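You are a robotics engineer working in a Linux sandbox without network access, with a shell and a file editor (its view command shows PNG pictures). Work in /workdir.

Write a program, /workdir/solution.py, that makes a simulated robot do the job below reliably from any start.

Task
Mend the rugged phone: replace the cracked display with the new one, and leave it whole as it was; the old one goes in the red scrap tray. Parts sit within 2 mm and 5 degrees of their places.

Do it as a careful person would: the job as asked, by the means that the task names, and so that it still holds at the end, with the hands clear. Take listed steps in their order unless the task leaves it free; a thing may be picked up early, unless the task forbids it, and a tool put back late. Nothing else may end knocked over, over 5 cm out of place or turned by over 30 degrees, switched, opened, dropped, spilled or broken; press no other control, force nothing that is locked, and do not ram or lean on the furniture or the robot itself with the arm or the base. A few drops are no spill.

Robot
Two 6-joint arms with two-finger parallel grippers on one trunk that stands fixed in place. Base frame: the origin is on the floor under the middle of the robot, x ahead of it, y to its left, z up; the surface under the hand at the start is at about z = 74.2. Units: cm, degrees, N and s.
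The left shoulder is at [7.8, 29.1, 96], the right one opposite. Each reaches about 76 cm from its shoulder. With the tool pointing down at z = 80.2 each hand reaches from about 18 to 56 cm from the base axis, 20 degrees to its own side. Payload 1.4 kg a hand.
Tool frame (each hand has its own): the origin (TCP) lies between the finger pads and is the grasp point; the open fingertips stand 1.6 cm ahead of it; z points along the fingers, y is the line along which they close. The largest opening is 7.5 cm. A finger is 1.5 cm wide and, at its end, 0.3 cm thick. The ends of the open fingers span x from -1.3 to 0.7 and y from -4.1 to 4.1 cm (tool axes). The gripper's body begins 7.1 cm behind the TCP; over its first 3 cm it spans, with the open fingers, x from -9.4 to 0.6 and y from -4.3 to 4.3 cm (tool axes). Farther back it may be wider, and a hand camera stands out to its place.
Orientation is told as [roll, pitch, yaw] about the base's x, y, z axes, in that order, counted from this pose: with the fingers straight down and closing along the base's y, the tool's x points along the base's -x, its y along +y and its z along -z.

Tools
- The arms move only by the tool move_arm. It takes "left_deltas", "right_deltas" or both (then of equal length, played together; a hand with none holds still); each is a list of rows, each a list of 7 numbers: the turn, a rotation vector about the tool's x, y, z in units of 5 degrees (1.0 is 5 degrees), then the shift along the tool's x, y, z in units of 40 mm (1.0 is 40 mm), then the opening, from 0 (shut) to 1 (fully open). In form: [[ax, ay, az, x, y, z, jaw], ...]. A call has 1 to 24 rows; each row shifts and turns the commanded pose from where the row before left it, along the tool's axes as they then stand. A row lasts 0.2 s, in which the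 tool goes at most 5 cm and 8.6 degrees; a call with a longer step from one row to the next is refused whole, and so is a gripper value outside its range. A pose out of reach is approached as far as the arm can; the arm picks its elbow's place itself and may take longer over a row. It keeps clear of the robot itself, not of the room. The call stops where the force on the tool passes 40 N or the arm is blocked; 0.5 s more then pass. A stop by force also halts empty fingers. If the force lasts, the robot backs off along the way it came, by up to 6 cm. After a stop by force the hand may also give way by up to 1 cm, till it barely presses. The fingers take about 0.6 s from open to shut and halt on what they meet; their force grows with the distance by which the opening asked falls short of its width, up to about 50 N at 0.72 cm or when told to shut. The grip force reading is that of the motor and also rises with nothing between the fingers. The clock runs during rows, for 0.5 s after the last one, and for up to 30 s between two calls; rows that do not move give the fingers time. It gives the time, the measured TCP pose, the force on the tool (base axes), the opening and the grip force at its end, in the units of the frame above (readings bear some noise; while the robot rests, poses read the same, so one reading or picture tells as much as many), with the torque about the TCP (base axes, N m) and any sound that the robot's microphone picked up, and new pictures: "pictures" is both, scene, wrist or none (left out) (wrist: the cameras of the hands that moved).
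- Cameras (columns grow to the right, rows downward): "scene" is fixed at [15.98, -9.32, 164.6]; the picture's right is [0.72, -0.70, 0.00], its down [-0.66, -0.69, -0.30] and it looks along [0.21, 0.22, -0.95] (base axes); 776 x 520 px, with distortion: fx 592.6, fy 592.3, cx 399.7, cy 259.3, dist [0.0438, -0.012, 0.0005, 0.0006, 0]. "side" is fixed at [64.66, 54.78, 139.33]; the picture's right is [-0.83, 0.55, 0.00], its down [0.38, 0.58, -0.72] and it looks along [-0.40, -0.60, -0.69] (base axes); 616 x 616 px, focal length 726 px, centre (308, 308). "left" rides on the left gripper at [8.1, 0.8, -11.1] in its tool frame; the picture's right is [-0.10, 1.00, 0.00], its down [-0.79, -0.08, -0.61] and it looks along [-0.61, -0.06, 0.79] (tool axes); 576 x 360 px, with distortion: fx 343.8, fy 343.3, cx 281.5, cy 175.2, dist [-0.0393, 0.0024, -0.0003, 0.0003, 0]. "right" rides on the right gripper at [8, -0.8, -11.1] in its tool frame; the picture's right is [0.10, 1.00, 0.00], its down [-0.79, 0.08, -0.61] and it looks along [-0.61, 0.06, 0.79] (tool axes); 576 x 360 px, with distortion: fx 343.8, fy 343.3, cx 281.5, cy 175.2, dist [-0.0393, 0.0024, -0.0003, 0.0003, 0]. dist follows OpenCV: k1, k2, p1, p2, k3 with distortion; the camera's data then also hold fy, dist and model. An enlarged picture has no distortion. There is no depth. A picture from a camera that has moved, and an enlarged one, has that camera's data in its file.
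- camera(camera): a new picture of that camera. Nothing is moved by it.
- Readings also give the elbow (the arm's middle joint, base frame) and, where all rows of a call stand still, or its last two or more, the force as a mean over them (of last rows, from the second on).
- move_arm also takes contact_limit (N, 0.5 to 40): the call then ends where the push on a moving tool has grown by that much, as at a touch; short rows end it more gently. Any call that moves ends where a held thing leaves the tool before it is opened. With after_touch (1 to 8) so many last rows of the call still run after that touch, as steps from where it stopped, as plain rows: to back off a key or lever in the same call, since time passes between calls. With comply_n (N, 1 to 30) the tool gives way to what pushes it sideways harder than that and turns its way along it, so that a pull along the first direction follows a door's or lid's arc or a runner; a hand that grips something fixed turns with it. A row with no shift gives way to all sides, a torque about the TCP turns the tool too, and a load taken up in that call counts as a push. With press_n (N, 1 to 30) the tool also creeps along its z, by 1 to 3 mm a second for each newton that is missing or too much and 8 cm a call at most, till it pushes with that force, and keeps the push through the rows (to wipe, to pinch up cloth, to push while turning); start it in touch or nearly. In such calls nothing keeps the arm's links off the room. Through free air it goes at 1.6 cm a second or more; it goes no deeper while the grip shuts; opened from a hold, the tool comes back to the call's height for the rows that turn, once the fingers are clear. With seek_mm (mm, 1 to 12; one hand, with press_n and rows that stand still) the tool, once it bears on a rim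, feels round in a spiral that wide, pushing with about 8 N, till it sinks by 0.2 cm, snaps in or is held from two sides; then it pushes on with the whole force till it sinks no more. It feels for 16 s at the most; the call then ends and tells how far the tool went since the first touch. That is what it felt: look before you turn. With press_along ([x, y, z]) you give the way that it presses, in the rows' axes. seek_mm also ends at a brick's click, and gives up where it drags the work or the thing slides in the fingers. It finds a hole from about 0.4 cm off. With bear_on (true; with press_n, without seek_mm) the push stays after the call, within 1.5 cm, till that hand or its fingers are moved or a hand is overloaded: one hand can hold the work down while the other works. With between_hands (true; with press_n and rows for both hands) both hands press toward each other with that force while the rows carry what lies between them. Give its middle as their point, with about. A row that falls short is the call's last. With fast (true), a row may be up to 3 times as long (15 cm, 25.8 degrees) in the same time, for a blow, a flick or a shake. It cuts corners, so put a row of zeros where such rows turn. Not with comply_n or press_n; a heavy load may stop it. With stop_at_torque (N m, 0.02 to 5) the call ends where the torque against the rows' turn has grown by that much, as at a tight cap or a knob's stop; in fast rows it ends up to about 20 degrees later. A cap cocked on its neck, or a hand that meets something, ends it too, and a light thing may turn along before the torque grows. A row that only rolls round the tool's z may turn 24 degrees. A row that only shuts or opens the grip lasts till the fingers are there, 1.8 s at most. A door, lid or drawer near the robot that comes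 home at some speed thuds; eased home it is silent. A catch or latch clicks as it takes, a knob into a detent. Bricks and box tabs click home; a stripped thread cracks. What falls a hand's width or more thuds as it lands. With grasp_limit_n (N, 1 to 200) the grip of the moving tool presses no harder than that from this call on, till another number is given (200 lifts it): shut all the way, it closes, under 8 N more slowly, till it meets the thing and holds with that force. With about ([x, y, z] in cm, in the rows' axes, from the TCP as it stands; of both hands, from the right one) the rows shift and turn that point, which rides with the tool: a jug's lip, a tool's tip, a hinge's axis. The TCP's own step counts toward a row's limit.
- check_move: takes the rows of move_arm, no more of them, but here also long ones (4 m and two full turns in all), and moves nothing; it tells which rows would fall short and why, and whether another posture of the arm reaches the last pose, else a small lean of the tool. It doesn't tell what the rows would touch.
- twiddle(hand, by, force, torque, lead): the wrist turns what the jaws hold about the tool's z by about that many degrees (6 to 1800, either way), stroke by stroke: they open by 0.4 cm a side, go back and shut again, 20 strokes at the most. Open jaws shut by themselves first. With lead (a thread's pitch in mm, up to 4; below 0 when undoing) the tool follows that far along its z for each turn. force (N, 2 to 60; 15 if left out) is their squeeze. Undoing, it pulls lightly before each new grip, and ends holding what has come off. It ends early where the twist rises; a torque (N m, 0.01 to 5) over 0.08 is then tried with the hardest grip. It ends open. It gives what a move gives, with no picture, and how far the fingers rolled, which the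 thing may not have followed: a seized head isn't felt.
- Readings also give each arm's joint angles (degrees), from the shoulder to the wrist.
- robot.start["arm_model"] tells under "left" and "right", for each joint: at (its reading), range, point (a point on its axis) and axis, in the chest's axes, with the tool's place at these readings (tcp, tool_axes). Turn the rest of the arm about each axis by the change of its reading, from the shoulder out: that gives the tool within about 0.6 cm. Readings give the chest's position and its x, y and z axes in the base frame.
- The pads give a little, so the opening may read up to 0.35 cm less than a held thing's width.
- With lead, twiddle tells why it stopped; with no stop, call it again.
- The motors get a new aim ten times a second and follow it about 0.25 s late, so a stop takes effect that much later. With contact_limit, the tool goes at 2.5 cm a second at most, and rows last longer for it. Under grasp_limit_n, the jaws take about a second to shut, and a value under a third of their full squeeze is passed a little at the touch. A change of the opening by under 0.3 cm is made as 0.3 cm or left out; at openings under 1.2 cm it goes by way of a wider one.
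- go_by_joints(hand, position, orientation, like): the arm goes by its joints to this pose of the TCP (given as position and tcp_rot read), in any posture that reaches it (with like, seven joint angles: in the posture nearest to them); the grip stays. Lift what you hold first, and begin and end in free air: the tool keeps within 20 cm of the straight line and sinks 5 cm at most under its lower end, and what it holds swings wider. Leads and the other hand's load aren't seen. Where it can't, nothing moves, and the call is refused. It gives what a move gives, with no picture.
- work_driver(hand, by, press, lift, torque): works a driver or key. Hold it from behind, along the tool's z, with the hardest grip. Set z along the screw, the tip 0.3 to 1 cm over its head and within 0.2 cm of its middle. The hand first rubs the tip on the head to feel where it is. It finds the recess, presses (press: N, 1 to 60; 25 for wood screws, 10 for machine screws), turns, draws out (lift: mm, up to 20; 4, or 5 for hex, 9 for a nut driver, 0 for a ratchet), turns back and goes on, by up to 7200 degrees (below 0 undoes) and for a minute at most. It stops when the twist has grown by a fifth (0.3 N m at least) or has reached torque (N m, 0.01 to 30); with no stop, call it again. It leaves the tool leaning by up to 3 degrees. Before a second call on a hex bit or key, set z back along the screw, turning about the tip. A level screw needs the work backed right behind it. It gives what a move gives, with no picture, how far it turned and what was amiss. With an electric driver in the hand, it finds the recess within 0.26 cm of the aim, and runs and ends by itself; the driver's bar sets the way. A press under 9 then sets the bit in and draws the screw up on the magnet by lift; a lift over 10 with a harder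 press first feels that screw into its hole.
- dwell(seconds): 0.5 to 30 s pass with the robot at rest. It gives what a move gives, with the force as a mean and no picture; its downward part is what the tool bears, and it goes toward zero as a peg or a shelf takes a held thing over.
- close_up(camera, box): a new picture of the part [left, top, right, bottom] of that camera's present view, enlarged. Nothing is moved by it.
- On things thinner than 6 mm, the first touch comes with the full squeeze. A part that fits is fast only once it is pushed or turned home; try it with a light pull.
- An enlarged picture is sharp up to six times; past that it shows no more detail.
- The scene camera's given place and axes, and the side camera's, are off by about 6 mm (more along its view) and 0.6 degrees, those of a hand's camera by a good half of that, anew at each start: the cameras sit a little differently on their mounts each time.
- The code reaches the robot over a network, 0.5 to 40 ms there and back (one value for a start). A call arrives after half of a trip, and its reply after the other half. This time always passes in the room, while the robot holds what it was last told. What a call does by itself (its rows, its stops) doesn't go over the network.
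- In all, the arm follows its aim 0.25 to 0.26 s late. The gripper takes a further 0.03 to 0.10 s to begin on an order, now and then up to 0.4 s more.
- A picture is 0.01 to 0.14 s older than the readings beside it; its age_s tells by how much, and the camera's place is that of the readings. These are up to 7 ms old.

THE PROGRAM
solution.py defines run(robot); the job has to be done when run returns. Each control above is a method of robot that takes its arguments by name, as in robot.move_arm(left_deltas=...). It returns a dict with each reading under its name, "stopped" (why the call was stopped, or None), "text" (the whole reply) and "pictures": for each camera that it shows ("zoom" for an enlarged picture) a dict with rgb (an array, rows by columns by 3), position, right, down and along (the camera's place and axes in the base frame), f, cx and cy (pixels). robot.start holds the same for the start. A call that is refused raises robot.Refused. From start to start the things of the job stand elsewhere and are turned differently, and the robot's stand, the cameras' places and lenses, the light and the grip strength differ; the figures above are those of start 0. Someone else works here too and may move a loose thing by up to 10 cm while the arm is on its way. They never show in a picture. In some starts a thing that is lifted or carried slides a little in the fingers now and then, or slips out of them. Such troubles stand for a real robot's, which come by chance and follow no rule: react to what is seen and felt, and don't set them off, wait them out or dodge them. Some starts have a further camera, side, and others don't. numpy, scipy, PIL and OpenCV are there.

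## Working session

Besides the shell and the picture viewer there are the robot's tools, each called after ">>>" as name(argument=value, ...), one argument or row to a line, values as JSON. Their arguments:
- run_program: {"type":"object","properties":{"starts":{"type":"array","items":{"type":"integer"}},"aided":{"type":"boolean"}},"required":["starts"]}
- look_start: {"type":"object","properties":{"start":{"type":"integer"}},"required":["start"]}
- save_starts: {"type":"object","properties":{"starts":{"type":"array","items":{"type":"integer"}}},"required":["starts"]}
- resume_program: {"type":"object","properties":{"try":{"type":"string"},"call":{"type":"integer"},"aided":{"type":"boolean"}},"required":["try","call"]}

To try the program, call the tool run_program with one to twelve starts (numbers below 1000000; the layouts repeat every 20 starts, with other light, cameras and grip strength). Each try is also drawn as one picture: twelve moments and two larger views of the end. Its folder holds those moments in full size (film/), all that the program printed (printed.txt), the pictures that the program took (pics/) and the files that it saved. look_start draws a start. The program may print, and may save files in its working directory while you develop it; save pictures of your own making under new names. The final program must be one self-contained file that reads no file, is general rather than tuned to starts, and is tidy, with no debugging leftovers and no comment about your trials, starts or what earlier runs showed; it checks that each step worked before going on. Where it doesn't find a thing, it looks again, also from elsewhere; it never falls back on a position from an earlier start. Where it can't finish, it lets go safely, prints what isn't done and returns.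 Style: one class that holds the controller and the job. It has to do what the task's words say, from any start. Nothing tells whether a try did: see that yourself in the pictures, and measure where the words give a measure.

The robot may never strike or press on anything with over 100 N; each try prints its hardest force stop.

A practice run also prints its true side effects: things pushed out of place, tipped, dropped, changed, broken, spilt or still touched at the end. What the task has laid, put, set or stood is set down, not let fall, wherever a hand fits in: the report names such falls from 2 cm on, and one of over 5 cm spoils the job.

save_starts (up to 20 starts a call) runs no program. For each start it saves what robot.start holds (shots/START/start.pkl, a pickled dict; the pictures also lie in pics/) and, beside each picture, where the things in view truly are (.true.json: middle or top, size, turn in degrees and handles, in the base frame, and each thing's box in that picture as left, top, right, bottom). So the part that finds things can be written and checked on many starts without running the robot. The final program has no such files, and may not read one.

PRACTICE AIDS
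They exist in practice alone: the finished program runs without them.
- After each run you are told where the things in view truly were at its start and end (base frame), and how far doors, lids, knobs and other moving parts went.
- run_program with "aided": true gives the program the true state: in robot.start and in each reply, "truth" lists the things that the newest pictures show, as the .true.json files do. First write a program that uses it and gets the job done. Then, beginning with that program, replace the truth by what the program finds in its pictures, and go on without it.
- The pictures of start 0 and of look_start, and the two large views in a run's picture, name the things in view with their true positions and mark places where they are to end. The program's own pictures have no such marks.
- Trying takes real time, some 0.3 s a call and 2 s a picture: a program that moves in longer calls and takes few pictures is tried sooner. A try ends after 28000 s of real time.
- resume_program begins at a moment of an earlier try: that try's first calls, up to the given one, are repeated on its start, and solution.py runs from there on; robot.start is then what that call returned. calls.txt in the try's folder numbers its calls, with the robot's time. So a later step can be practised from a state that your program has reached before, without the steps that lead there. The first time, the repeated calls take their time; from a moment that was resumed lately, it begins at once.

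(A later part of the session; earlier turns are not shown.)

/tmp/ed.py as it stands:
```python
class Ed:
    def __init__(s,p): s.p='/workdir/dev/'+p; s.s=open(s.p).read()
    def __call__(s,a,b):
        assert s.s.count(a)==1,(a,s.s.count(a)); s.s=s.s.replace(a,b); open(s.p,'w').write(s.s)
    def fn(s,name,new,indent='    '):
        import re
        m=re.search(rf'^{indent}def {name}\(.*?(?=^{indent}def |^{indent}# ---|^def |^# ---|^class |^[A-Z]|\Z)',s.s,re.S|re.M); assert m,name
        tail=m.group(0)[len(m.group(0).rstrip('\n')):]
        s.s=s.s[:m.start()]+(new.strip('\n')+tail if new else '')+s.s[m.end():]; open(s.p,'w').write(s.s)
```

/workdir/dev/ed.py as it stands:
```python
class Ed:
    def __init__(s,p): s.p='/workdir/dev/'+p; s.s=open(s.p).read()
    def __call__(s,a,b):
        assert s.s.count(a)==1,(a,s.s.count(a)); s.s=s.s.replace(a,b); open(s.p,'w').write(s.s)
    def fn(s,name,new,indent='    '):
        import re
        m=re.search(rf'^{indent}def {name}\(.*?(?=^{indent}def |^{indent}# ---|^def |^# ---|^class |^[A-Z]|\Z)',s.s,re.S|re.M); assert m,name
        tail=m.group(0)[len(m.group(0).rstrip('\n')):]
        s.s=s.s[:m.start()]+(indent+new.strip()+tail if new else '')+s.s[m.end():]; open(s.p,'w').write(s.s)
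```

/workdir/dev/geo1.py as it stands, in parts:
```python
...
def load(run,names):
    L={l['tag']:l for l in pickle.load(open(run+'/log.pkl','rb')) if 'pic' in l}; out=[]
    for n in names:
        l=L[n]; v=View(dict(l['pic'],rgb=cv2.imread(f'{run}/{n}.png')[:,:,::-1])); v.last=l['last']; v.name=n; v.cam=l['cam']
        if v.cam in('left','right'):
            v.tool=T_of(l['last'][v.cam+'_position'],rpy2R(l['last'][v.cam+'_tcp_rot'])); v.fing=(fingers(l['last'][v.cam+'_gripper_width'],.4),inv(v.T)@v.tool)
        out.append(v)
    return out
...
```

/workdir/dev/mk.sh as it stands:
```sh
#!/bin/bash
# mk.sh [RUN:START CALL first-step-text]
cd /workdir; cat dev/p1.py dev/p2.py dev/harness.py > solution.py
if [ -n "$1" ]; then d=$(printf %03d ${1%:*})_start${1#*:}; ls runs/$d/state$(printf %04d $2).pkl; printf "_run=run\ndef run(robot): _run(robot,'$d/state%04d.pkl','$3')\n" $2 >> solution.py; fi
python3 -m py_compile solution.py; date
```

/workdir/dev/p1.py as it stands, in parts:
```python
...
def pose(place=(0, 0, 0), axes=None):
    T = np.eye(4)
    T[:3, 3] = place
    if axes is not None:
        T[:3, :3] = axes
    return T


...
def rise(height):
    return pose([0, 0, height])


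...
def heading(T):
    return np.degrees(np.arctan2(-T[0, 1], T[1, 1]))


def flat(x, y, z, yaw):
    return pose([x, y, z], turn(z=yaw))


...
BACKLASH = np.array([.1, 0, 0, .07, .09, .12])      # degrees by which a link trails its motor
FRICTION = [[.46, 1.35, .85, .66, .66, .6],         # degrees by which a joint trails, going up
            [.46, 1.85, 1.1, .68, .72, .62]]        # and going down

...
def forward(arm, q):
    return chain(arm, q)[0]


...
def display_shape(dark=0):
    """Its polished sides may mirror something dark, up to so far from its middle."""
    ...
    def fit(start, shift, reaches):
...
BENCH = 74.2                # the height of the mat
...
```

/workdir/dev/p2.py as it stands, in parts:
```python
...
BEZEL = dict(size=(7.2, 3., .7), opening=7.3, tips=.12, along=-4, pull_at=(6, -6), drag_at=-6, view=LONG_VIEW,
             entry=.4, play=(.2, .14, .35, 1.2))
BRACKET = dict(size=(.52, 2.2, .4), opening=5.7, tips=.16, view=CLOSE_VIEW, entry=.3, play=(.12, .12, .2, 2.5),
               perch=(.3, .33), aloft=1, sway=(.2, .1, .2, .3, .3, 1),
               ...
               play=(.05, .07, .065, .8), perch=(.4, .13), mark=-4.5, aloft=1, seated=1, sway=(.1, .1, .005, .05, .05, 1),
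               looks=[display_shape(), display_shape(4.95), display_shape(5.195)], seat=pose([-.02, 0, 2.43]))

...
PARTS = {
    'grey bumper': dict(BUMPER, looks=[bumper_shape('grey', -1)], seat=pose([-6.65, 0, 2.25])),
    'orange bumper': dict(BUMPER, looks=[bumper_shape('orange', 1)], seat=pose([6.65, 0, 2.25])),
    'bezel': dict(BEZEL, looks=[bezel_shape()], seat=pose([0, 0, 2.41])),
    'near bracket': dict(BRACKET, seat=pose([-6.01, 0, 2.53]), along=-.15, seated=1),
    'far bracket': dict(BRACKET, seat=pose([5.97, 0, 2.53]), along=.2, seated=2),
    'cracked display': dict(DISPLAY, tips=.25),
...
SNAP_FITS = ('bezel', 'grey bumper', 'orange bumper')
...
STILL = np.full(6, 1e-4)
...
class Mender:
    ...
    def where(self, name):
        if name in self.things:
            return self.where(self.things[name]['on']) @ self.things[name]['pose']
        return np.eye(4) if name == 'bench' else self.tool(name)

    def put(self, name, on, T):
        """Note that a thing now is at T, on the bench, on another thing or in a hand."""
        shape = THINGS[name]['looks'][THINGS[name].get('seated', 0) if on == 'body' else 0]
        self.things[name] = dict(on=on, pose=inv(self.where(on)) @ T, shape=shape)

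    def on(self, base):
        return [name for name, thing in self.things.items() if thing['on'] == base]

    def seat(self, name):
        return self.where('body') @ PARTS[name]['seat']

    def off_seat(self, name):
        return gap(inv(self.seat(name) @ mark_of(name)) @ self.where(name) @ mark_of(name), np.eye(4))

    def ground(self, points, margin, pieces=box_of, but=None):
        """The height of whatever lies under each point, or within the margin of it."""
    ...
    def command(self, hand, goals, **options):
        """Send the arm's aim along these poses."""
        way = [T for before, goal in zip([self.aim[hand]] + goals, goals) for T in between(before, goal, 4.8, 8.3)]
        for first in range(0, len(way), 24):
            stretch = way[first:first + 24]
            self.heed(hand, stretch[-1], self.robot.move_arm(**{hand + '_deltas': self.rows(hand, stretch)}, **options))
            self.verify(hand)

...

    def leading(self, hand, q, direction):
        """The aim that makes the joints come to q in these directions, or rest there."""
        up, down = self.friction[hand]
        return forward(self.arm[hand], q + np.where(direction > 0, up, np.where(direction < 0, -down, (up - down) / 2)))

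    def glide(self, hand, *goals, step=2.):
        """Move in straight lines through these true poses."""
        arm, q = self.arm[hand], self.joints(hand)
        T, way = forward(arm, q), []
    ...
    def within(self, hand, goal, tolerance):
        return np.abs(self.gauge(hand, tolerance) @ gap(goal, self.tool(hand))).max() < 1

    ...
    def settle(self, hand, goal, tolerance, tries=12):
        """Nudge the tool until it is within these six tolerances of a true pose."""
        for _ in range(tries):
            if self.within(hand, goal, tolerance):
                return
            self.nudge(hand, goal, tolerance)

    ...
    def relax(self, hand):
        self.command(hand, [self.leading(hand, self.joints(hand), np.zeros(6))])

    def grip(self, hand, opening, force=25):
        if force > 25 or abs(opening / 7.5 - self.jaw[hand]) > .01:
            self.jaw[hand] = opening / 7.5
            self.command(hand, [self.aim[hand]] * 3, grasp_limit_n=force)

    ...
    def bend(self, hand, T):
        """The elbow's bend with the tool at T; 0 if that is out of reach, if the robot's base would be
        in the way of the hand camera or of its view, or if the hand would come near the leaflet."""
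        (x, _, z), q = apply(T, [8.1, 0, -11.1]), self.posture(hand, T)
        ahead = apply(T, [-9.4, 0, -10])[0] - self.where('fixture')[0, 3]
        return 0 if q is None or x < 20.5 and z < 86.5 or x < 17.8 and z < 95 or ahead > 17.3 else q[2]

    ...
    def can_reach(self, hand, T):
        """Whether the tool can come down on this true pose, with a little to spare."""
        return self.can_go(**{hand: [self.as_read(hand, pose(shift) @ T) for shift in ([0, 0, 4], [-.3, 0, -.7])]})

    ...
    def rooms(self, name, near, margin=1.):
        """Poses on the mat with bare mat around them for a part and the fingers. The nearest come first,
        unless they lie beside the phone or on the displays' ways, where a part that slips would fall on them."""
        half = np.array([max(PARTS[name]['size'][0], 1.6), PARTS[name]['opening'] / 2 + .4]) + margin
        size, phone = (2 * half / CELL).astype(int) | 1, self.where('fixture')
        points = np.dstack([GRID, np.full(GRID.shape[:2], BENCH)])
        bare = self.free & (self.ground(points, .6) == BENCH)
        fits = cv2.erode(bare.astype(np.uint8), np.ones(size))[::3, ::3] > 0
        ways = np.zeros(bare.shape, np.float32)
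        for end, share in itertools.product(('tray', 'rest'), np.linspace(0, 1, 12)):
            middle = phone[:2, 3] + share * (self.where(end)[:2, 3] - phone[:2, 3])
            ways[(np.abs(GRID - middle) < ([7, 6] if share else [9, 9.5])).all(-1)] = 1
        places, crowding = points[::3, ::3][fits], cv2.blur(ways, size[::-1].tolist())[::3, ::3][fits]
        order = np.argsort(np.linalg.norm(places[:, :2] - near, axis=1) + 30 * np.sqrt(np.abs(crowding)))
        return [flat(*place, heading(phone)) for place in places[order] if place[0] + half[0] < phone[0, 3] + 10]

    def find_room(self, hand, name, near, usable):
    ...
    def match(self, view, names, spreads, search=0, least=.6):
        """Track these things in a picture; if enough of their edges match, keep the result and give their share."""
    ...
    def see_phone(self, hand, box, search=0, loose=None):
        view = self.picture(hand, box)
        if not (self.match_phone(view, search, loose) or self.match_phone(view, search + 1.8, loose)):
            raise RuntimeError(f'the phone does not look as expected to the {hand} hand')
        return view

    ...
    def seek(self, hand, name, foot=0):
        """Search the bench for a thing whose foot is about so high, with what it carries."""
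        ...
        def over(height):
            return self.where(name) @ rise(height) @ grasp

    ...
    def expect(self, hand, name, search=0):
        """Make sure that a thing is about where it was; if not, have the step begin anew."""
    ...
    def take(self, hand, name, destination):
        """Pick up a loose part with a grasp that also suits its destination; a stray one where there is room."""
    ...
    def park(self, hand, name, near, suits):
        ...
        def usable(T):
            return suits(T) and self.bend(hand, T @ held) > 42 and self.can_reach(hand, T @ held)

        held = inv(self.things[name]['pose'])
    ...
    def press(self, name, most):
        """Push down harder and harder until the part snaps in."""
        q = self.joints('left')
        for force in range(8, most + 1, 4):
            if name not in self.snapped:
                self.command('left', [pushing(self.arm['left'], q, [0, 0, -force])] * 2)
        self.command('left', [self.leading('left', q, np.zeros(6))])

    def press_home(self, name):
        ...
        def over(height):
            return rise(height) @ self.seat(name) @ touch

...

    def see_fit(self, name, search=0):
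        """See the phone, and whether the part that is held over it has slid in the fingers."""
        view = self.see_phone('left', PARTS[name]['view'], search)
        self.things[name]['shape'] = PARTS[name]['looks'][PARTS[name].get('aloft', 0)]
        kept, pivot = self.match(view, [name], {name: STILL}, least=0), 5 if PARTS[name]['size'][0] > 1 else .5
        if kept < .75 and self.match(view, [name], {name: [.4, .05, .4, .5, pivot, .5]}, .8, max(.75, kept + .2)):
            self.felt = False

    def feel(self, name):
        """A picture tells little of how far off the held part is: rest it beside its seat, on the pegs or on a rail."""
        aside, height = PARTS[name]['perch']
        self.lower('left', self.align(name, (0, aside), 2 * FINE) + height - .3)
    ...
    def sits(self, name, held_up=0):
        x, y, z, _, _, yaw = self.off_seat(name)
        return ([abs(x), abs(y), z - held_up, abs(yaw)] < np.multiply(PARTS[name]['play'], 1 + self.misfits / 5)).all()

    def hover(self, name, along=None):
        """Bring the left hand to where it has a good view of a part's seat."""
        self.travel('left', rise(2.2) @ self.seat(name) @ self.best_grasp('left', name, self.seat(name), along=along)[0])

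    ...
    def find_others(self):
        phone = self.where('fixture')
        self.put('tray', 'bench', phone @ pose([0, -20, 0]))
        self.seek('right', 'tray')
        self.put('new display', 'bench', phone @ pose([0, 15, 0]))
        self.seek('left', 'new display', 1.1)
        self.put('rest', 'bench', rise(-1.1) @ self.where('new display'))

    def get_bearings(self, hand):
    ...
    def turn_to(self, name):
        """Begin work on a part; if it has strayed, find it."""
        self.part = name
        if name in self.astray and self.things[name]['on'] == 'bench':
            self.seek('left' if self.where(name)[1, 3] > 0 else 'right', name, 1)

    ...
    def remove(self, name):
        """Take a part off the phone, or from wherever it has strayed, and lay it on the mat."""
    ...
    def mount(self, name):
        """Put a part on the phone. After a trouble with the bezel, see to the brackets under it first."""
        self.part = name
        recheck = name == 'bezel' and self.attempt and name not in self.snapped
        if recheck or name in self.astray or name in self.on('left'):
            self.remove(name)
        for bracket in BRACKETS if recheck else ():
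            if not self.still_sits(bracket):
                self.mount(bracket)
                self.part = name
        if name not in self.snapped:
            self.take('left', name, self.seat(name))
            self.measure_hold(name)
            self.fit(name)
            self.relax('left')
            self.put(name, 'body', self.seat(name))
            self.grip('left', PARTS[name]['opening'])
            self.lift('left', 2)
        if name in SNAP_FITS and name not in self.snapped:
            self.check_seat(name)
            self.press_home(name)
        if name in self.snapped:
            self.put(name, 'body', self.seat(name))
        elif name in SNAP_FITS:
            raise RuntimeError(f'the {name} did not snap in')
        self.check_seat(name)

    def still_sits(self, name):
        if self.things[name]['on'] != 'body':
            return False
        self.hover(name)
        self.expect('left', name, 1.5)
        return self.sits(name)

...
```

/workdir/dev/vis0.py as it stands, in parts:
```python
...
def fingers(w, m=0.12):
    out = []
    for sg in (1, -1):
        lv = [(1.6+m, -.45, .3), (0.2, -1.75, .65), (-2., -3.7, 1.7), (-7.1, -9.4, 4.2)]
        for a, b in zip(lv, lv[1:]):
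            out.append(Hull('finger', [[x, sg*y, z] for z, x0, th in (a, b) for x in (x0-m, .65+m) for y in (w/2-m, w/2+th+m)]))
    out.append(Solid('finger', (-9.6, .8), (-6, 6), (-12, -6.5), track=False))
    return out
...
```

View /tmp/a.png

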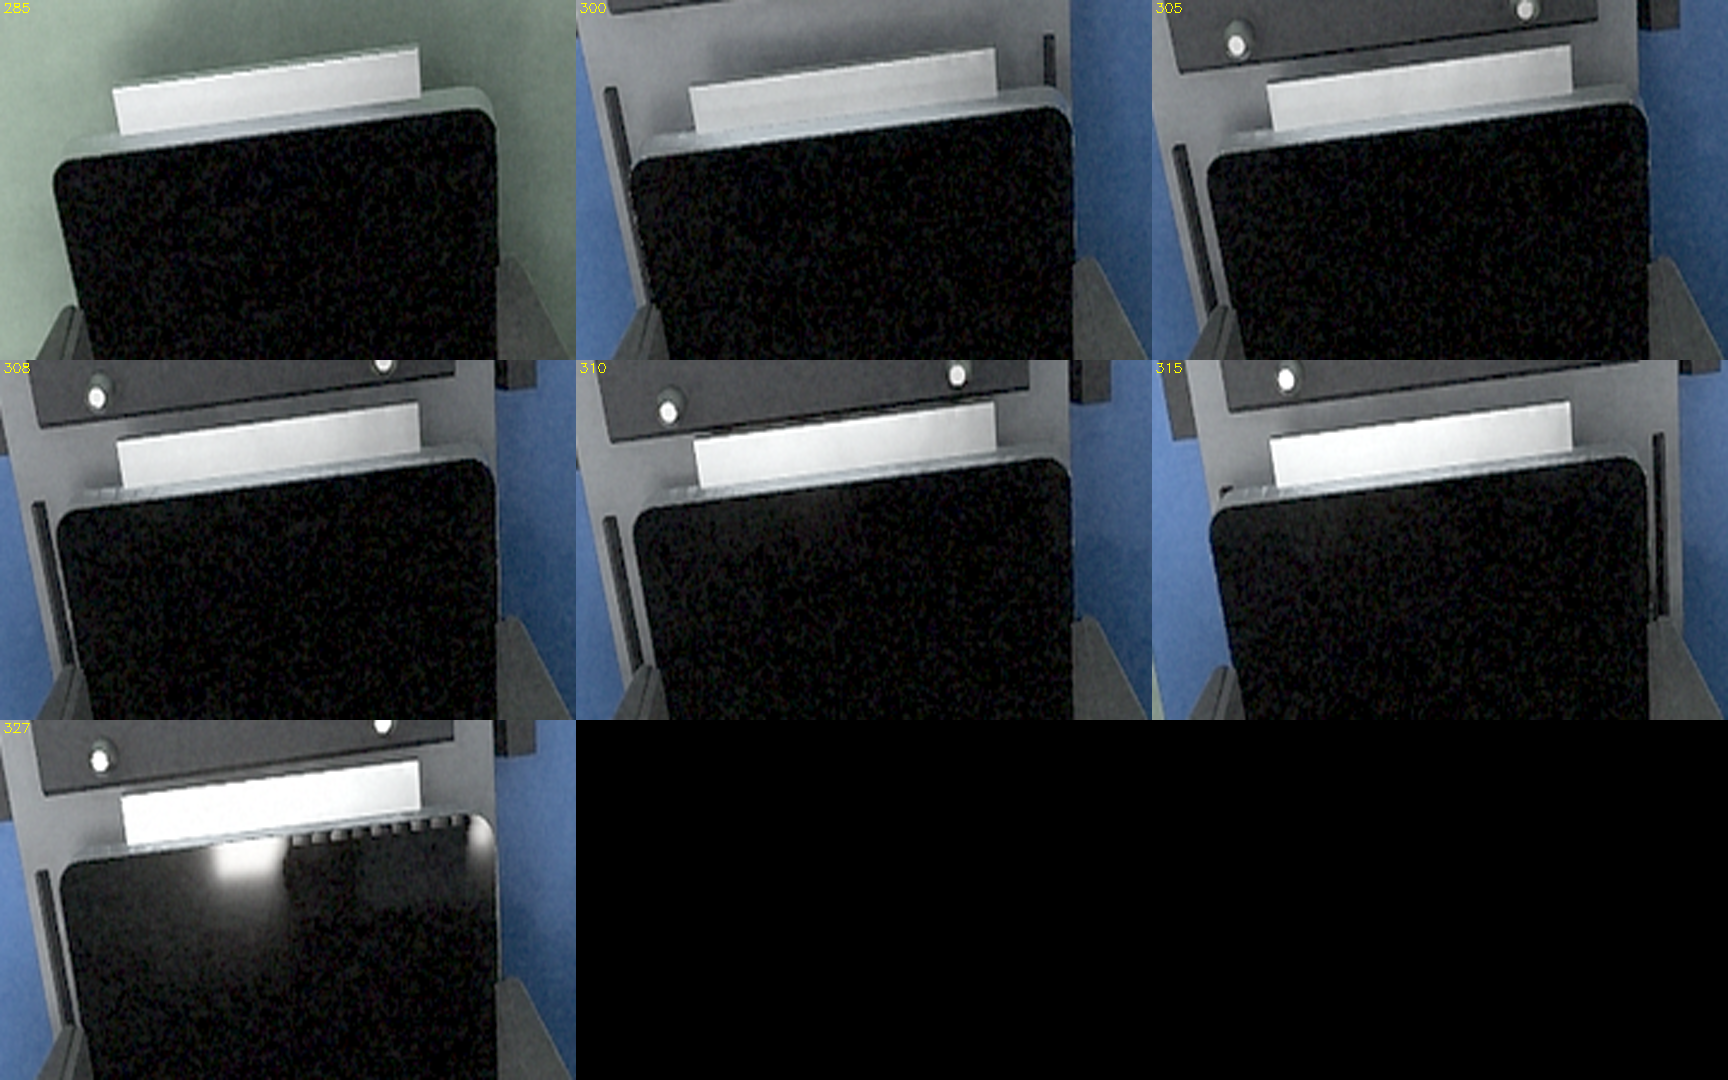

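```bash
cd /workdir/dev; cp p1.py p1_058.py; cp p2.py p2_058.py; python3 - <<'E'
import numpy as np
A=np.load('/tmp/lag.npy')
for s in (1,-1):
    m=(s*A[:,10]>.25)&(s*A[:,10]<3)&(s*A[:,16]>.6)&(s*A[:,16]<(2 if s>0 else 2.7))
    r,l=A[m,2],s*A[m,16]; p=np.polyfit(r,l,1); print(p,np.polyval(p,[18,36,52]),np.std(l-np.polyval(p,r)),np.std(l))
E
cat > e43.py <<'E'
from ed import Ed
e=Ed('p1.py')
e("""FRICTION = [[.46, 1.35, .85, .66, .66, .6],         # degrees by which a joint trails, going up
            [.46, 1.85, 1.1, .68, .72, .62]]        # and going down""",
"""FRICTION = [[.46, 1.3, .85, .66, .66, .6],          # degrees by which a joint trails, going up
            [.46, 1.9, 1.1, .68, .72, .62]]         # and going down""")
e=Ed('p2.py')
e.fn('leading','''def leading(self, hand, q, direction):
        """The aim that makes the joints come to q in these directions, or rest there.
        The shoulder's friction grows with the arm's reach."""
        arm = self.arm[hand]
        reach = np.linalg.norm(forward(arm, q)[:2, 3] - arm['point'][0, :2])
        up, down = self.friction[hand] * [1, (reach + 20) / 56, 1, 1, 1, 1]
        return forward(arm, q + np.where(direction > 0, up, np.where(direction < 0, -down, (up - down) / 2)))
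''')
e("""        self.command('left', [self.leading('left', q, np.zeros(6))])
""","""        self.relax('left')
""")
e("""            self.fit(name)
            self.relax('left')
""","""            self.fit(name)
            self.relax('left')
""")
e("""        bare = self.free & (self.ground(points, .6) == BENCH)
""","""        bare = self.free & (self.ground(points, .6) == BENCH) & (self.ground(points + [1.5, 0, 0], .6) < BENCH + 1.5)
""")
e("""        return [flat(*place, heading(phone)) for place in places[order] if place[0] + half[0] < phone[0, 3] + 10]
""","""        rooms = [flat(*place, heading(phone)) for place in places[order] if place[0] + half[0] < phone[0, 3] + 10]
        return rooms + [self.spot[name]] if name in self.spot else rooms
""")
e("""unless they lie beside the phone or on the displays' ways, where a part that slips would fall on them.\"\"\"""",
"""unless they lie beside the phone or on the displays' ways, where a part that slips would fall on them.
        Last comes the place where the part lay before.\"\"\"""")
e("""            return suits(T) and self.bend(hand, T @ held) > 42 and self.can_reach(hand, T @ held)
""","""            bend = min(self.bend(hand, pose(shift) @ T @ held) for shift in ([0, 0, 0], [-1, 0, -1.5]))
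            return bend > 42 and suits(T) and self.can_reach(hand, T @ held)
""")
e("""        self.put('rest', 'bench', rise(-1.1) @ self.where('new display'))
""","""        self.spot['new display'] = self.where('new display')
        self.put('rest', 'bench', rise(-1.1) @ self.where('new display'))
""")
e("along=-.15, seated=1","along=-.3, seated=1")
e("along=.2, seated=2","along=.25, seated=2")
e("play=(.12, .12, .2, 2.5)","play=(.17, .12, .21, 2.5)")
e("entry=.4, play=(.2, .14, .35, 1.2))","entry=.4, play=(.2, .14, .35, 1.2), pivots=(5,))")
e("looks=[display_shape(), display_shape(4.95), display_shape(5.195)], seat=pose([-.02, 0, 2.43]))",
  "looks=[display_shape(), display_shape(4.95), display_shape(5.195)], seat=pose([-.02, 0, 2.43]),\n               pivots=(.3, 5))")
e.fn('see_fit','''def see_fit(self, name, search=0):
        """See the phone, and whether the part that is held over it has slid or pivoted in the fingers."""
        part = PARTS[name]
        view = self.see_phone('left', part['view'], search)
        self.things[name]['shape'] = part['looks'][part.get('aloft', 0)]
        kept = self.match(view, [name], {name: STILL}, least=0)
        for pivot in part.get('pivots', [.5]) if kept < .75 else ():
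            if self.match(view, [name], {name: [.4, .05, .4, .5, pivot, .5]}, .8, max(.75, kept + .2 * (pivot < 1 or name == 'bezel') + .3 * (pivot > 1 and name != 'bezel'))):
                self.felt = False
                return
''')
E
sed -n '/def see_fit/,/self.felt = False/p' p2.py
```

```text
[0.01808629 0.60569652] [0.93124968 1.25680285 1.54618344] 0.2060870283342467 0.2556733397528047
[0.03356654 0.73844307] [1.34264071 1.94683835 2.48390293] 0.19132130796920288 0.3613608884931368
    def see_fit(self, name, search=0):
        """See the phone, and whether the part that is held over it has slid in the fingers."""
        view = self.see_phone('left', PARTS[name]['view'], search)
        self.things[name]['shape'] = PARTS[name]['looks'][PARTS[name].get('aloft', 0)]
        kept, pivot = self.match(view, [name], {name: STILL}, least=0), 5 if PARTS[name]['size'][0] > 1 else .5
        if kept < .75 and self.match(view, [name], {name: [.4, .05, .4, .5, pivot, .5]}, .8, max(.75, kept + .2)):
            self.felt = False
```

```bash
cd /workdir/dev; python3 - <<'E'
s=open('e43.py').read()
a=s.index('e("entry=.4, play=(.2, .14, .35, 1.2))"')
s=s[:a]+'''
e.fn('see_fit',"""def see_fit(self, name, search=0):
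        \\"\\"\\"See the phone, and whether the part that is held over it has slid or even pivoted in the fingers.\\"\\"\\"
        view = self.see_phone('left', PARTS[name]['view'], search)
        self.things[name]['shape'] = PARTS[name]['looks'][PARTS[name].get('aloft', 0)]
        kept = self.match(view, [name], {name: STILL}, least=0)
        if any(self.match(view, [name], {name: [.4, .05, .4, .5, pivot, .5]}, .8, max(.75, kept + .2))
               for pivot, poor in ((.5, .75), (5, .55)) if kept < poor):
            self.felt = False
""")
e("""        for _ in range(4 * (room + height > -.15)):
            self.settle(hand, over(height), [.12, .12, .06, 1, 1, 1.5], 6)
            self.expect(hand, name)
            self.settle(hand, over(height), [.25, .2, .06, 2, 2, 3], 8)
            self.relax(hand)
""","""        for again in range(5) if room + height > -.15 else ():
            self.settle(hand, over(height), [.12, .12, .06, 1, 1, 1.5], 6)
            self.expect(hand, name)
            self.settle(hand, over(height), [.25, .2, .06, 2, 2, 3], 8)
            self.relax(hand)
            if not again and not self.within(hand, over(height), [.3, .3, .12, 3, 3, 4]):
                continue
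""")
e("""            self.seek('left' if self.where(name)[1, 3] > 0 else 'right', name, 1)
""","""            self.seek('left' if self.where(name)[1, 3] > 0 else 'right', name, 1)
            if (np.abs(self.off_seat(name)) < [.5, .5, .6, 5, 5, 4]).all():
                self.put(name, 'body', self.where(name))
                self.astray.discard(name)
""")
e('"""Begin work on a part; if it has strayed, find it."""','"""Begin work on a part. If it has strayed, find it; it may have fallen just about into its seat."""')
e("""            return
        self.take('left', name, self.where(name))
""","""            return
        self.set_aside(name)

    def set_aside(self, name):
        self.take('left', name, self.where(name))
""")
e("""        self.part = name
        recheck = name == 'bezel' and self.attempt and name not in self.snapped
        if recheck or name in self.astray or name in self.on('left'):
            self.remove(name)
""","""        self.turn_to(name)
        recheck = name == 'bezel' and self.attempt and name not in self.snapped
        if recheck and name in self.on('body') or name in self.astray or name in self.on('left'):
            self.set_aside(name)
""")
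e("""        if name not in self.snapped:
            self.take('left', name, self.seat(name))
""","""        if name not in self.snapped and not self.still_sits(name):
            self.take('left', name, self.seat(name))
""")
e("""        if self.things[name]['on'] != 'body':
            return False
        self.hover(name)
""","""        if name not in self.on('body') or 'bumper' in name:
            return False
        self.grip('left', PARTS[name]['opening'])
        self.hover(name)
""")
'''
open('e43.py','w').write(s)
E
PYTHONPATH=. python3 e43.py; cd ..; sed -n '/def mount/,/def recover/p' dev/p2.py; dev/mk.sh
```

```text
    def mount(self, name):
        """Put a part on the phone. After a trouble with the bezel, see to the brackets under it first."""
        self.turn_to(name)
        recheck = name == 'bezel' and self.attempt and name not in self.snapped
        if recheck and name in self.on('body') or name in self.astray or name in self.on('left'):
            self.set_aside(name)
        for bracket in BRACKETS if recheck else ():
            if not self.still_sits(bracket):
                self.mount(bracket)
                self.part = name
        if name not in self.snapped and not self.still_sits(name):
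            self.take('left', name, self.seat(name))
            self.measure_hold(name)
            self.fit(name)
            self.relax('left')
            self.put(name, 'body', self.seat(name))
            self.grip('left', PARTS[name]['opening'])
            self.lift('left', 2)
        if name in SNAP_FITS and name not in self.snapped:
            self.check_seat(name)
            self.press_home(name)
        if name in self.snapped:
            self.put(name, 'body', self.seat(name))
        elif name in SNAP_FITS:
            raise RuntimeError(f'the {name} did not snap in')
        self.check_seat(name)

    def still_sits(self, name):
        if name not in self.on('body') or 'bumper' in name:
            return False
        self.grip('left', PARTS[name]['opening'])
        self.hover(name)
        self.expect('left', name, 1.5)
        return self.sits(name)

    def recover(self):
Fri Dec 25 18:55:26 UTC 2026
```

```bash
cd /workdir/dev; cat > e44.py <<'E'
from ed import Ed
e=Ed('p2.py')
e("""        if name not in self.snapped and not self.still_sits(name):
""","""        if name not in SNAP_FITS and self.still_sits(name):
            return
        if name not in self.snapped:
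""")
e("""    def still_sits(self, name):
        if name not in self.on('body') or 'bumper' in name:
            return False
        self.grip('left', PARTS[name]['opening'])
        self.hover(name)
        self.expect('left', name, 1.5)
        return self.sits(name)

""","")
e.fn('check_seat','''def seen_seated(self, name, search=.8):
        """See whether a part sits; the display at both ends, as it looks much the same with one of them lifted."""
        self.expect('left', name, search)
        if 'display' in name and self.sits(name):
            self.hover(name, 5)
            self.expect('left', name, search)
        return self.sits(name)

    def check_seat(self, name):
        if not self.seen_seated(name):
            self.misfits += 1
            raise RuntimeError(f'the {name} does not sit in its seat')

    def still_sits(self, name):
        if name not in self.on('body'):
            return False
        self.grip('left', PARTS[name]['opening'])
        self.hover(name)
        return self.seen_seated(name, 1.5)
''')
E
PYTHONPATH=. python3 e44.py; cd ..; sed -n '/def hover/,/the job.s steps/p' dev/p2.py; dev/mk.sh
```

```text
    def hover(self, name, along=None):
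        """Bring the left hand to where it has a good view of a part's seat."""
        self.travel('left', rise(2.2) @ self.seat(name) @ self.best_grasp('left', name, self.seat(name), along=along)[0])

    def seen_seated(self, name, search=.8):
        """See whether a part sits; the display at both ends, as it looks much the same with one of them lifted."""
        self.expect('left', name, search)
        if 'display' in name and self.sits(name):
            self.hover(name, 5)
            self.expect('left', name, search)
        return self.sits(name)

    def check_seat(self, name):
        if not self.seen_seated(name):
            self.misfits += 1
            raise RuntimeError(f'the {name} does not sit in its seat')

    def still_sits(self, name):
        if name not in self.on('body'):
            return False
        self.grip('left', PARTS[name]['opening'])
        self.hover(name)
        return self.seen_seated(name, 1.5)

    # ------------------------------------------------------------ the job's steps
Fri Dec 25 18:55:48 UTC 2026
```

>>> run_program(
  starts=[89,90,96,97,98,99],
  aided=true,
)

```text
start 89: the program ran to its end; ended at 1084 s after 987 calls; force stops 0; side effects: none; picture: runs/059_start89/film.png
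truly, at the start (base frame, cm): rugged phone body middle [38.0, 14.5, 76.3], turned -90.0 degrees; new display middle [35.7, 26.8, 75.5], turned -117.0 degrees; phone bezel middle [38.0, 14.5, 77.0], turned -90.0 degrees; orange bumper middle [44.6, 14.5, 77.1], turned -90.0 degrees; grey bumper middle [31.3, 14.5, 77.1], turned -90.0 degrees; cracked display middle [38.0, 14.5, 76.8], turned -90.0 degrees; scrap top [38.0, -8.0, 74.6], turned -90.0 degrees; red scrap tray middle [38.0, -8.0, 75.4], turned -90.0 degrees; screen rest middle [35.7, 26.8, 74.7], turned -120.0 degrees; leaflet middle [59.9, 18.3, 87.5], turned -87.0 degrees; purple cloth middle [36.8, -33.2, 75.5], its own corners [[40.0, -26.5, 74.2], [33.8, -31.9, 74.1], [31.2, -43.6, 74.1], [47.6, -32.1, 74.1]], 25% lying open
truly, at the end (base frame, cm): rugged phone body middle [38.0, 14.5, 76.3], turned -90.0 degrees; new display middle [37.9, 14.5, 76.8], turned -90.0 degrees; display bracket middle [43.9, 14.6, 76.9], turned -90.0 degrees; display bracket middle [31.9, 14.5, 76.9], turned -90.0 degrees; phone bezel middle [38.0, 14.5, 77.0], turned -90.0 degrees; orange bumper middle [44.6, 14.5, 77.1], turned -90.0 degrees; grey bumper middle [31.3, 14.5, 77.1], turned -90.0 degrees; cracked display middle [38.5, -7.9, 74.8], turned -90.0 degrees; scrap top [38.0, -8.0, 74.6], turned -90.0 degrees; purple cloth middle [36.8, -33.2, 75.5], its own corners [[40.0, -26.5, 74.2], [33.8, -31.9, 74.1], [31.2, -43.6, 74.1], [47.6, -32.1, 74.1]], 25% lying open; screen rest middle [35.7, 26.8, 74.7], turned -120.0 degrees; red scrap tray middle [38.0, -8.0, 75.4], turned -90.0 degrees; leaflet middle [60.3, 18.2, 87.5], turned -88.0 degrees
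0 ok ; 6 ok ; 10 right ok ; 16 left ok ; 23 ok ; 31 grey bumper ok ; 91 orange bumper ok ; 147 bezel ok ; 203 near bracket ok ; 230 far bracket ok ; 256 cracked display ok ; 283 new display ok ; 339 far bracket ok ; 392 near bracket ok ; Trouble: the bezel does not go into its seat.
Trouble: the near bracket was not where it had been.
Trouble: a pose was out of reach of the left arm.
Trouble: the near bracket was not where it had been.
443 bezel ok 4; 891 orange bumper ok ; 930 grey bumper ok ; 982 ok ; The phone is mended.
calls 987 t 1083.8

start 90: the program ran to its end; ended at 730 s after 655 calls; force stops 0; side effects: none; picture: runs/059_start90/film.png
truly, at the start (base frame, cm): rugged phone body middle [43.0, 4.5, 76.3], turned -90.0 degrees; new display middle [46.6, 19.2, 75.5], turned -111.0 degrees; phone bezel middle [43.0, 4.5, 77.0], turned -90.0 degrees; orange bumper middle [49.6, 4.5, 77.1], turned -90.0 degrees; grey bumper middle [36.4, 4.5, 77.1], turned -90.0 degrees; cracked display middle [43.0, 4.5, 76.8], turned -90.0 degrees; scrap top [43.0, -18.0, 74.6], turned -90.0 degrees; screen rest middle [46.6, 19.2, 74.7], turned -114.0 degrees; red scrap tray middle [43.0, -18.0, 75.4], turned -90.0 degrees; purple cloth middle [41.8, -43.2, 75.5], its own corners [[45.0, -36.5, 74.2], [38.7, -41.9, 74.1], [36.2, -53.6, 74.1], [52.6, -42.1, 74.1]], 25% lying open; leaflet middle [71.8, -4.6, 87.5], turned -73.0 degrees
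truly, at the end (base frame, cm): rugged phone body middle [43.0, 4.5, 76.3], turned -90.0 degrees; new display middle [42.9, 4.6, 76.8], turned -90.0 degrees; display bracket middle [49.0, 4.6, 76.9], turned -90.0 degrees; phone bezel middle [43.0, 4.5, 77.0], turned -90.0 degrees; orange bumper middle [49.6, 4.5, 77.1], turned -89.0 degrees; grey bumper middle [36.3, 4.5, 77.1], turned -90.0 degrees; cracked display middle [43.1, -18.0, 74.8], turned -90.0 degrees; scrap top [43.0, -18.0, 74.6], turned -90.0 degrees; purple cloth middle [41.8, -43.2, 75.5], its own corners [[45.0, -36.5, 74.2], [38.7, -41.9, 74.1], [36.2, -53.6, 74.1], [52.6, -42.1, 74.1]], 25% lying open; red scrap tray middle [43.0, -18.0, 75.4], turned -90.0 degrees; screen rest middle [46.7, 19.2, 74.7], turned -115.0 degrees
0 ok ; 6 ok ; 10 right ok ; 16 left ok ; 23 ok ; 27 grey bumper ok ; 79 orange bumper ok ; 133 bezel ok ; 186 near bracket ok ; 210 far bracket ok ; 236 cracked display ok ; Trouble: stopped in row 4 (left hand): the held thing left the tool; the commanded pose is now the measured one.
Trouble: stopped in row 6 (left hand): the held thing left the tool; the commanded pose is now the measured one.
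Trouble: stopped in row 3 (left hand): the held thing left the tool; the commanded pose is now the measured one.
266 new display ok 3; 451 far bracket ok ; 494 near bracket ok ; 528 bezel ok ; 572 orange bumper ok ; 611 grey bumper ok ; 650 ok ; The phone is mended.
calls 655 t 729.7

start 96: the program ran to its end; ended at 862 s after 767 calls; force stops 1, the hardest at 40 N; side effects: none; picture: runs/059_start96/film.png
truly, at the start (base frame, cm): rugged phone body middle [38.0, 9.5, 76.3], turned -90.0 degrees; new display middle [38.7, 29.2, 75.5], turned -49.0 degrees; phone bezel middle [38.0, 9.5, 77.0], turned -90.0 degrees; orange bumper middle [44.6, 9.5, 77.1], turned -90.0 degrees; grey bumper middle [31.4, 9.5, 77.1], turned -90.0 degrees; cracked display middle [38.0, 9.5, 76.8], turned -90.0 degrees; scrap top [38.0, -13.0, 74.6], turned -90.0 degrees; red scrap tray middle [38.0, -13.0, 75.4], turned -90.0 degrees; leaflet middle [63.3, -1.5, 87.5], turned -99.0 degrees; purple cloth middle [36.8, -38.2, 75.5], its own corners [[40.0, -31.5, 74.2], [33.7, -36.9, 74.1], [31.2, -48.6, 74.1], [47.6, -37.1, 74.1]], 25% lying open
truly, at the end (base frame, cm): rugged phone body middle [38.0, 9.5, 76.3], turned -90.0 degrees; new display middle [38.0, 9.5, 76.8], turned -90.0 degrees; display bracket middle [43.9, 9.4, 76.9], turned -90.0 degrees; display bracket middle [32.0, 9.5, 76.9], turned -90.0 degrees; phone bezel middle [38.0, 9.5, 77.0], turned -90.0 degrees; orange bumper middle [44.6, 9.5, 77.1], turned -89.0 degrees; grey bumper middle [31.3, 9.5, 77.1], turned -90.0 degrees; cracked display middle [38.2, -13.0, 74.8], turned -90.0 degrees; scrap top [38.0, -13.0, 74.6], turned -90.0 degrees; purple cloth middle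 [36.8, -38.2, 75.5], its own corners [[40.0, -31.5, 74.2], [33.7, -36.9, 74.1], [31.2, -48.6, 74.1], [47.6, -37.1, 74.1]], 25% lying open; screen rest middle [38.7, 29.2, 74.7], turned -52.0 degrees; red scrap tray middle [38.0, -13.0, 75.4], turned -90.0 degrees
0 ok ; 6 ok ; 10 right ok ; 16 left ok ; 25 ok ; 29 grey bumper ok ; Trouble: stopped in row 15 (right hand): the force on the tool passed its limit at 40 N (the readings are from after the stop) (hand on the robot's body); the commanded pose is now the measured one.
Trouble: a pose was out of reach of the right arm.
80 orange bumper ok 2; 143 bezel ok ; 196 near bracket ok ; 225 far bracket ok ; 252 cracked display ok ; 289 new display ok ; 336 far bracket ok ; 379 near bracket ok ; Trouble: the bezel did not snap in.
Trouble: the far bracket is askew in the fingers.
Trouble: the far bracket does not sit in its seat.
415 bezel ok 3; 680 orange bumper ok ; 721 grey bumper ok ; 762 ok ; The phone is mended.
calls 767 t 862.0

start 97: the program ran to its end; ended at 396 s after 282 calls; force stops 0; side effects: none; picture: runs/059_start97/film.png
truly, at the start (base frame, cm): rugged phone body middle [43.0, 9.5, 76.3], turned -90.0 degrees; new display middle [44.5, 28.4, 75.5], turned -79.0 degrees; phone bezel middle [43.0, 9.5, 77.0], turned -90.0 degrees; orange bumper middle [49.6, 9.5, 77.1], turned -90.0 degrees; grey bumper middle [36.4, 9.5, 77.1], turned -90.0 degrees; cracked display middle [43.0, 9.5, 76.8], turned -90.0 degrees; scrap top [43.0, -13.0, 74.6], turned -90.0 degrees; red scrap tray middle [43.0, -13.0, 75.4], turned -90.0 degrees; screen rest middle [44.5, 28.4, 74.7], turned -82.0 degrees; purple cloth middle [41.8, -38.2, 75.5], its own corners [[45.0, -31.5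, 74.2], [38.7, -36.9, 74.1], [36.2, -48.6, 74.1], [52.6, -37.1, 74.1]], 25% lying open; leaflet middle [69.3, 16.0, 87.5], turned -90.0 degrees
truly, at the end (base frame, cm): rugged phone body middle [43.0, 9.5, 76.3], turned -90.0 degrees; new display middle [44.5, 28.4, 75.5], turned -79.0 degrees; display bracket middle [36.9, 35.2, 74.4], turned -90.0 degrees; display bracket middle [33.0, 31.5, 74.4], turned -90.0 degrees; phone bezel middle [41.3, -0.5, 74.5], turned -90.0 degrees; orange bumper middle [33.2, 23.8, 74.9], turned -90.0 degrees; grey bumper middle [45.5, 19.3, 74.9], turned -89.0 degrees; cracked display middle [43.1, 9.6, 76.8], turned -90.0 degrees; scrap top [43.0, -13.0, 74.6], turned -90.0 degrees; purple cloth middle [41.8, -38.2, 75.5], its own corners [[45.0, -31.5, 74.2], [38.7, -36.9, 74.1], [36.2, -48.6, 74.1], [52.6, -37.1, 74.1]], 25% lying open; screen rest middle [44.5, 28.4, 74.7], turned -82.0 degrees; red scrap tray middle [43.0, -13.0, 75.4], turned -90.0 degrees
0 ok ; 6 ok ; 10 right ok ; 16 left ok ; 23 ok ; 27 grey bumper ok ; 79 orange bumper ok ; 128 bezel ok ; Trouble: stopped in row 17 (left hand): the held thing left the tool; the commanded pose is now the measured one.
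181 near bracket ok 1; 231 far bracket ok ; Trouble: the right arm cannot reach that far.
Trouble: the right arm cannot reach that far.
Trouble: the right arm cannot reach that far.
Trouble: the right arm cannot reach that far.
Trouble: the right arm cannot reach that far.
Trouble: the right arm cannot reach that far.
Trouble: the right arm cannot reach that far.
Trouble: the right arm cannot reach that far.
Trouble: the right arm cannot reach that far.
262 cracked display FAILED 8; 280 ok ; Not done: lay the cracked display in the tray, fit the new display, fit the far bracket, fit the near bracket, fit the bezel, fit the orange bumper, fit the grey bumper.
calls 282 t 396.2

start 98: the program ran to its end; ended at 627 s after 535 calls; force stops 0; side effects: none; picture: runs/059_start98/film.png
truly, at the start (base frame, cm): rugged phone body middle [38.0, 4.5, 76.3], turned -90.0 degrees; new display middle [27.8, 15.9, 75.5], turned -53.0 degrees; phone bezel middle [38.0, 4.5, 77.0], turned -90.0 degrees; orange bumper middle [44.6, 4.5, 77.1], turned -90.0 degrees; grey bumper middle [31.4, 4.5, 77.1], turned -90.0 degrees; cracked display middle [38.0, 4.5, 76.8], turned -90.0 degrees; scrap top [38.0, -18.0, 74.6], turned -90.0 degrees; screen rest middle [27.8, 15.9, 74.7], turned -56.0 degrees; red scrap tray middle [38.0, -18.0, 75.4], turned -90.0 degrees; leaflet middle [59.9, 3.2, 87.5], turned -88.0 degrees; purple cloth middle [36.8, -43.2, 75.5], its own corners [[40.0, -36.5, 74.2], [33.7, -41.9, 74.1], [31.2, -53.6, 74.1], [47.6, -42.1, 74.1]], 25% lying open
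truly, at the end (base frame, cm): rugged phone body middle [38.0, 4.5, 76.3], turned -90.0 degrees; new display middle [38.0, 4.5, 76.8], turned -90.0 degrees; display bracket middle [44.0, 4.5, 76.9], turned -90.0 degrees; phone bezel middle [38.0, 4.5, 77.0], turned -90.0 degrees; orange bumper middle [44.6, 4.5, 77.1], turned -89.0 degrees; grey bumper middle [31.3, 4.5, 77.1], turned -89.0 degrees; cracked display middle [38.3, -18.1, 74.8], turned -90.0 degrees; scrap top [38.0, -18.0, 74.6], turned -90.0 degrees; purple cloth middle [36.8, -43.2, 75.5], its own corners [[40.0, -36.5, 74.2], [33.7, -41.9, 74.1], [31.2, -53.6, 74.1], [47.6, -42.1, 74.1]], 25% lying open; red scrap tray middle [38.0, -18.0, 75.4], turned -90.0 degrees; screen rest middle [27.9, 15.8, 74.7], turned -56.0 degrees
0 ok ; 6 ok ; 10 right ok ; 16 left ok ; 23 ok ; 27 grey bumper ok ; 81 orange bumper ok ; 129 bezel ok ; 181 near bracket ok ; 208 far bracket ok ; 233 cracked display ok ; 262 new display ok ; 315 far bracket ok ; 351 near bracket ok ; 394 bezel ok ; 443 orange bumper ok ; 487 grey bumper ok ; 530 ok ; The phone is mended.
calls 535 t 627.3

start 99: the program ran to its end; ended at 1123 s after 570 calls; force stops 0; side effects: none; picture: runs/059_start99/film.png
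truly, at the start (base frame, cm): rugged phone body middle [43.0, -0.5, 76.3], turned -90.0 degrees; new display middle [44.5, 12.2, 75.5], turned -101.0 degrees; phone bezel middle [43.0, -0.5, 77.0], turned -90.0 degrees; orange bumper middle [49.6, -0.5, 77.1], turned -90.0 degrees; grey bumper middle [36.4, -0.5, 77.1], turned -90.0 degrees; cracked display middle [43.0, -0.5, 76.8], turned -90.0 degrees; scrap top [43.0, -23.0, 74.6], turned -90.0 degrees; screen rest middle [44.5, 12.2, 74.7], turned -104.0 degrees; red scrap tray middle [43.0, -23.0, 75.4], turned -90.0 degrees; leaflet middle [64.8, -8.1, 87.5], turned -94.0 degrees; purple cloth middle [41.8, -48.2, 75.5], its own corners [[45.0, -41.5, 74.2], [38.7, -46.9, 74.1], [36.2, -58.6, 74.1], [52.6, -47.1, 74.1]], 25% lying open
truly, at the end (base frame, cm): rugged phone body middle [43.0, -0.5, 76.3], turned -90.0 degrees; new display middle [44.5, 12.2, 75.5], turned -101.0 degrees; display bracket middle [49.1, -0.6, 76.9], turned -90.0 degrees; display bracket middle [33.6, 13.9, 74.4], turned -90.0 degrees; phone bezel middle [43.2, 23.9, 74.5], turned -90.0 degrees; orange bumper middle [41.7, -11.3, 74.9], turned -90.0 degrees; grey bumper middle [34.2, -11.4, 74.9], turned -90.0 degrees; cracked display middle [43.0, -0.5, 76.8], turned -90.0 degrees; scrap top [43.0, -23.0, 74.6], turned -90.0 degrees; red scrap tray middle [43.0, -23.0, 75.4], turned -90.0 degrees; purple cloth middle [41.8, -48.2, 75.5], its own corners [[45.0, -41.5, 74.2], [38.7, -46.9, 74.1], [36.2, -58.6, 74.1], [52.6, -47.1, 74.1]], 25% lying open; screen rest middle [44.5, 12.2, 74.7], turned -104.0 degrees
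0 ok ; 6 ok ; 10 right ok ; 16 left ok ; 23 ok ; 27 grey bumper ok ; 78 orange bumper ok ; 134 bezel ok ; 185 near bracket ok ; Trouble: there is no room on the mat.
Trouble: there is no room on the mat.
Trouble: there is no room on the mat.
Trouble: there is no room on the mat.
Trouble: there is no room on the mat.
Trouble: there is no room on the mat.
Trouble: there is no room on the mat.
Trouble: there is no room on the mat.
Trouble: there is no room on the mat.
211 far bracket FAILED 8; Trouble: there is no room on the mat.
Trouble: there is no room on the mat.
494 ok 2; Not done: take off the far bracket, lay the cracked display in the tray, fit the new display, fit the far bracket, fit the near bracket, fit the bezel, fit the orange bumper, fit the grey bumper.
calls 570 t 1123.3
```

```bash
cd /workdir; grep -v " see " runs/059_start89/dev.txt | sed -n '/far bracket t=5/,/orange bumper t=/p' | cut -c1-170
```

```text
(no output)
```

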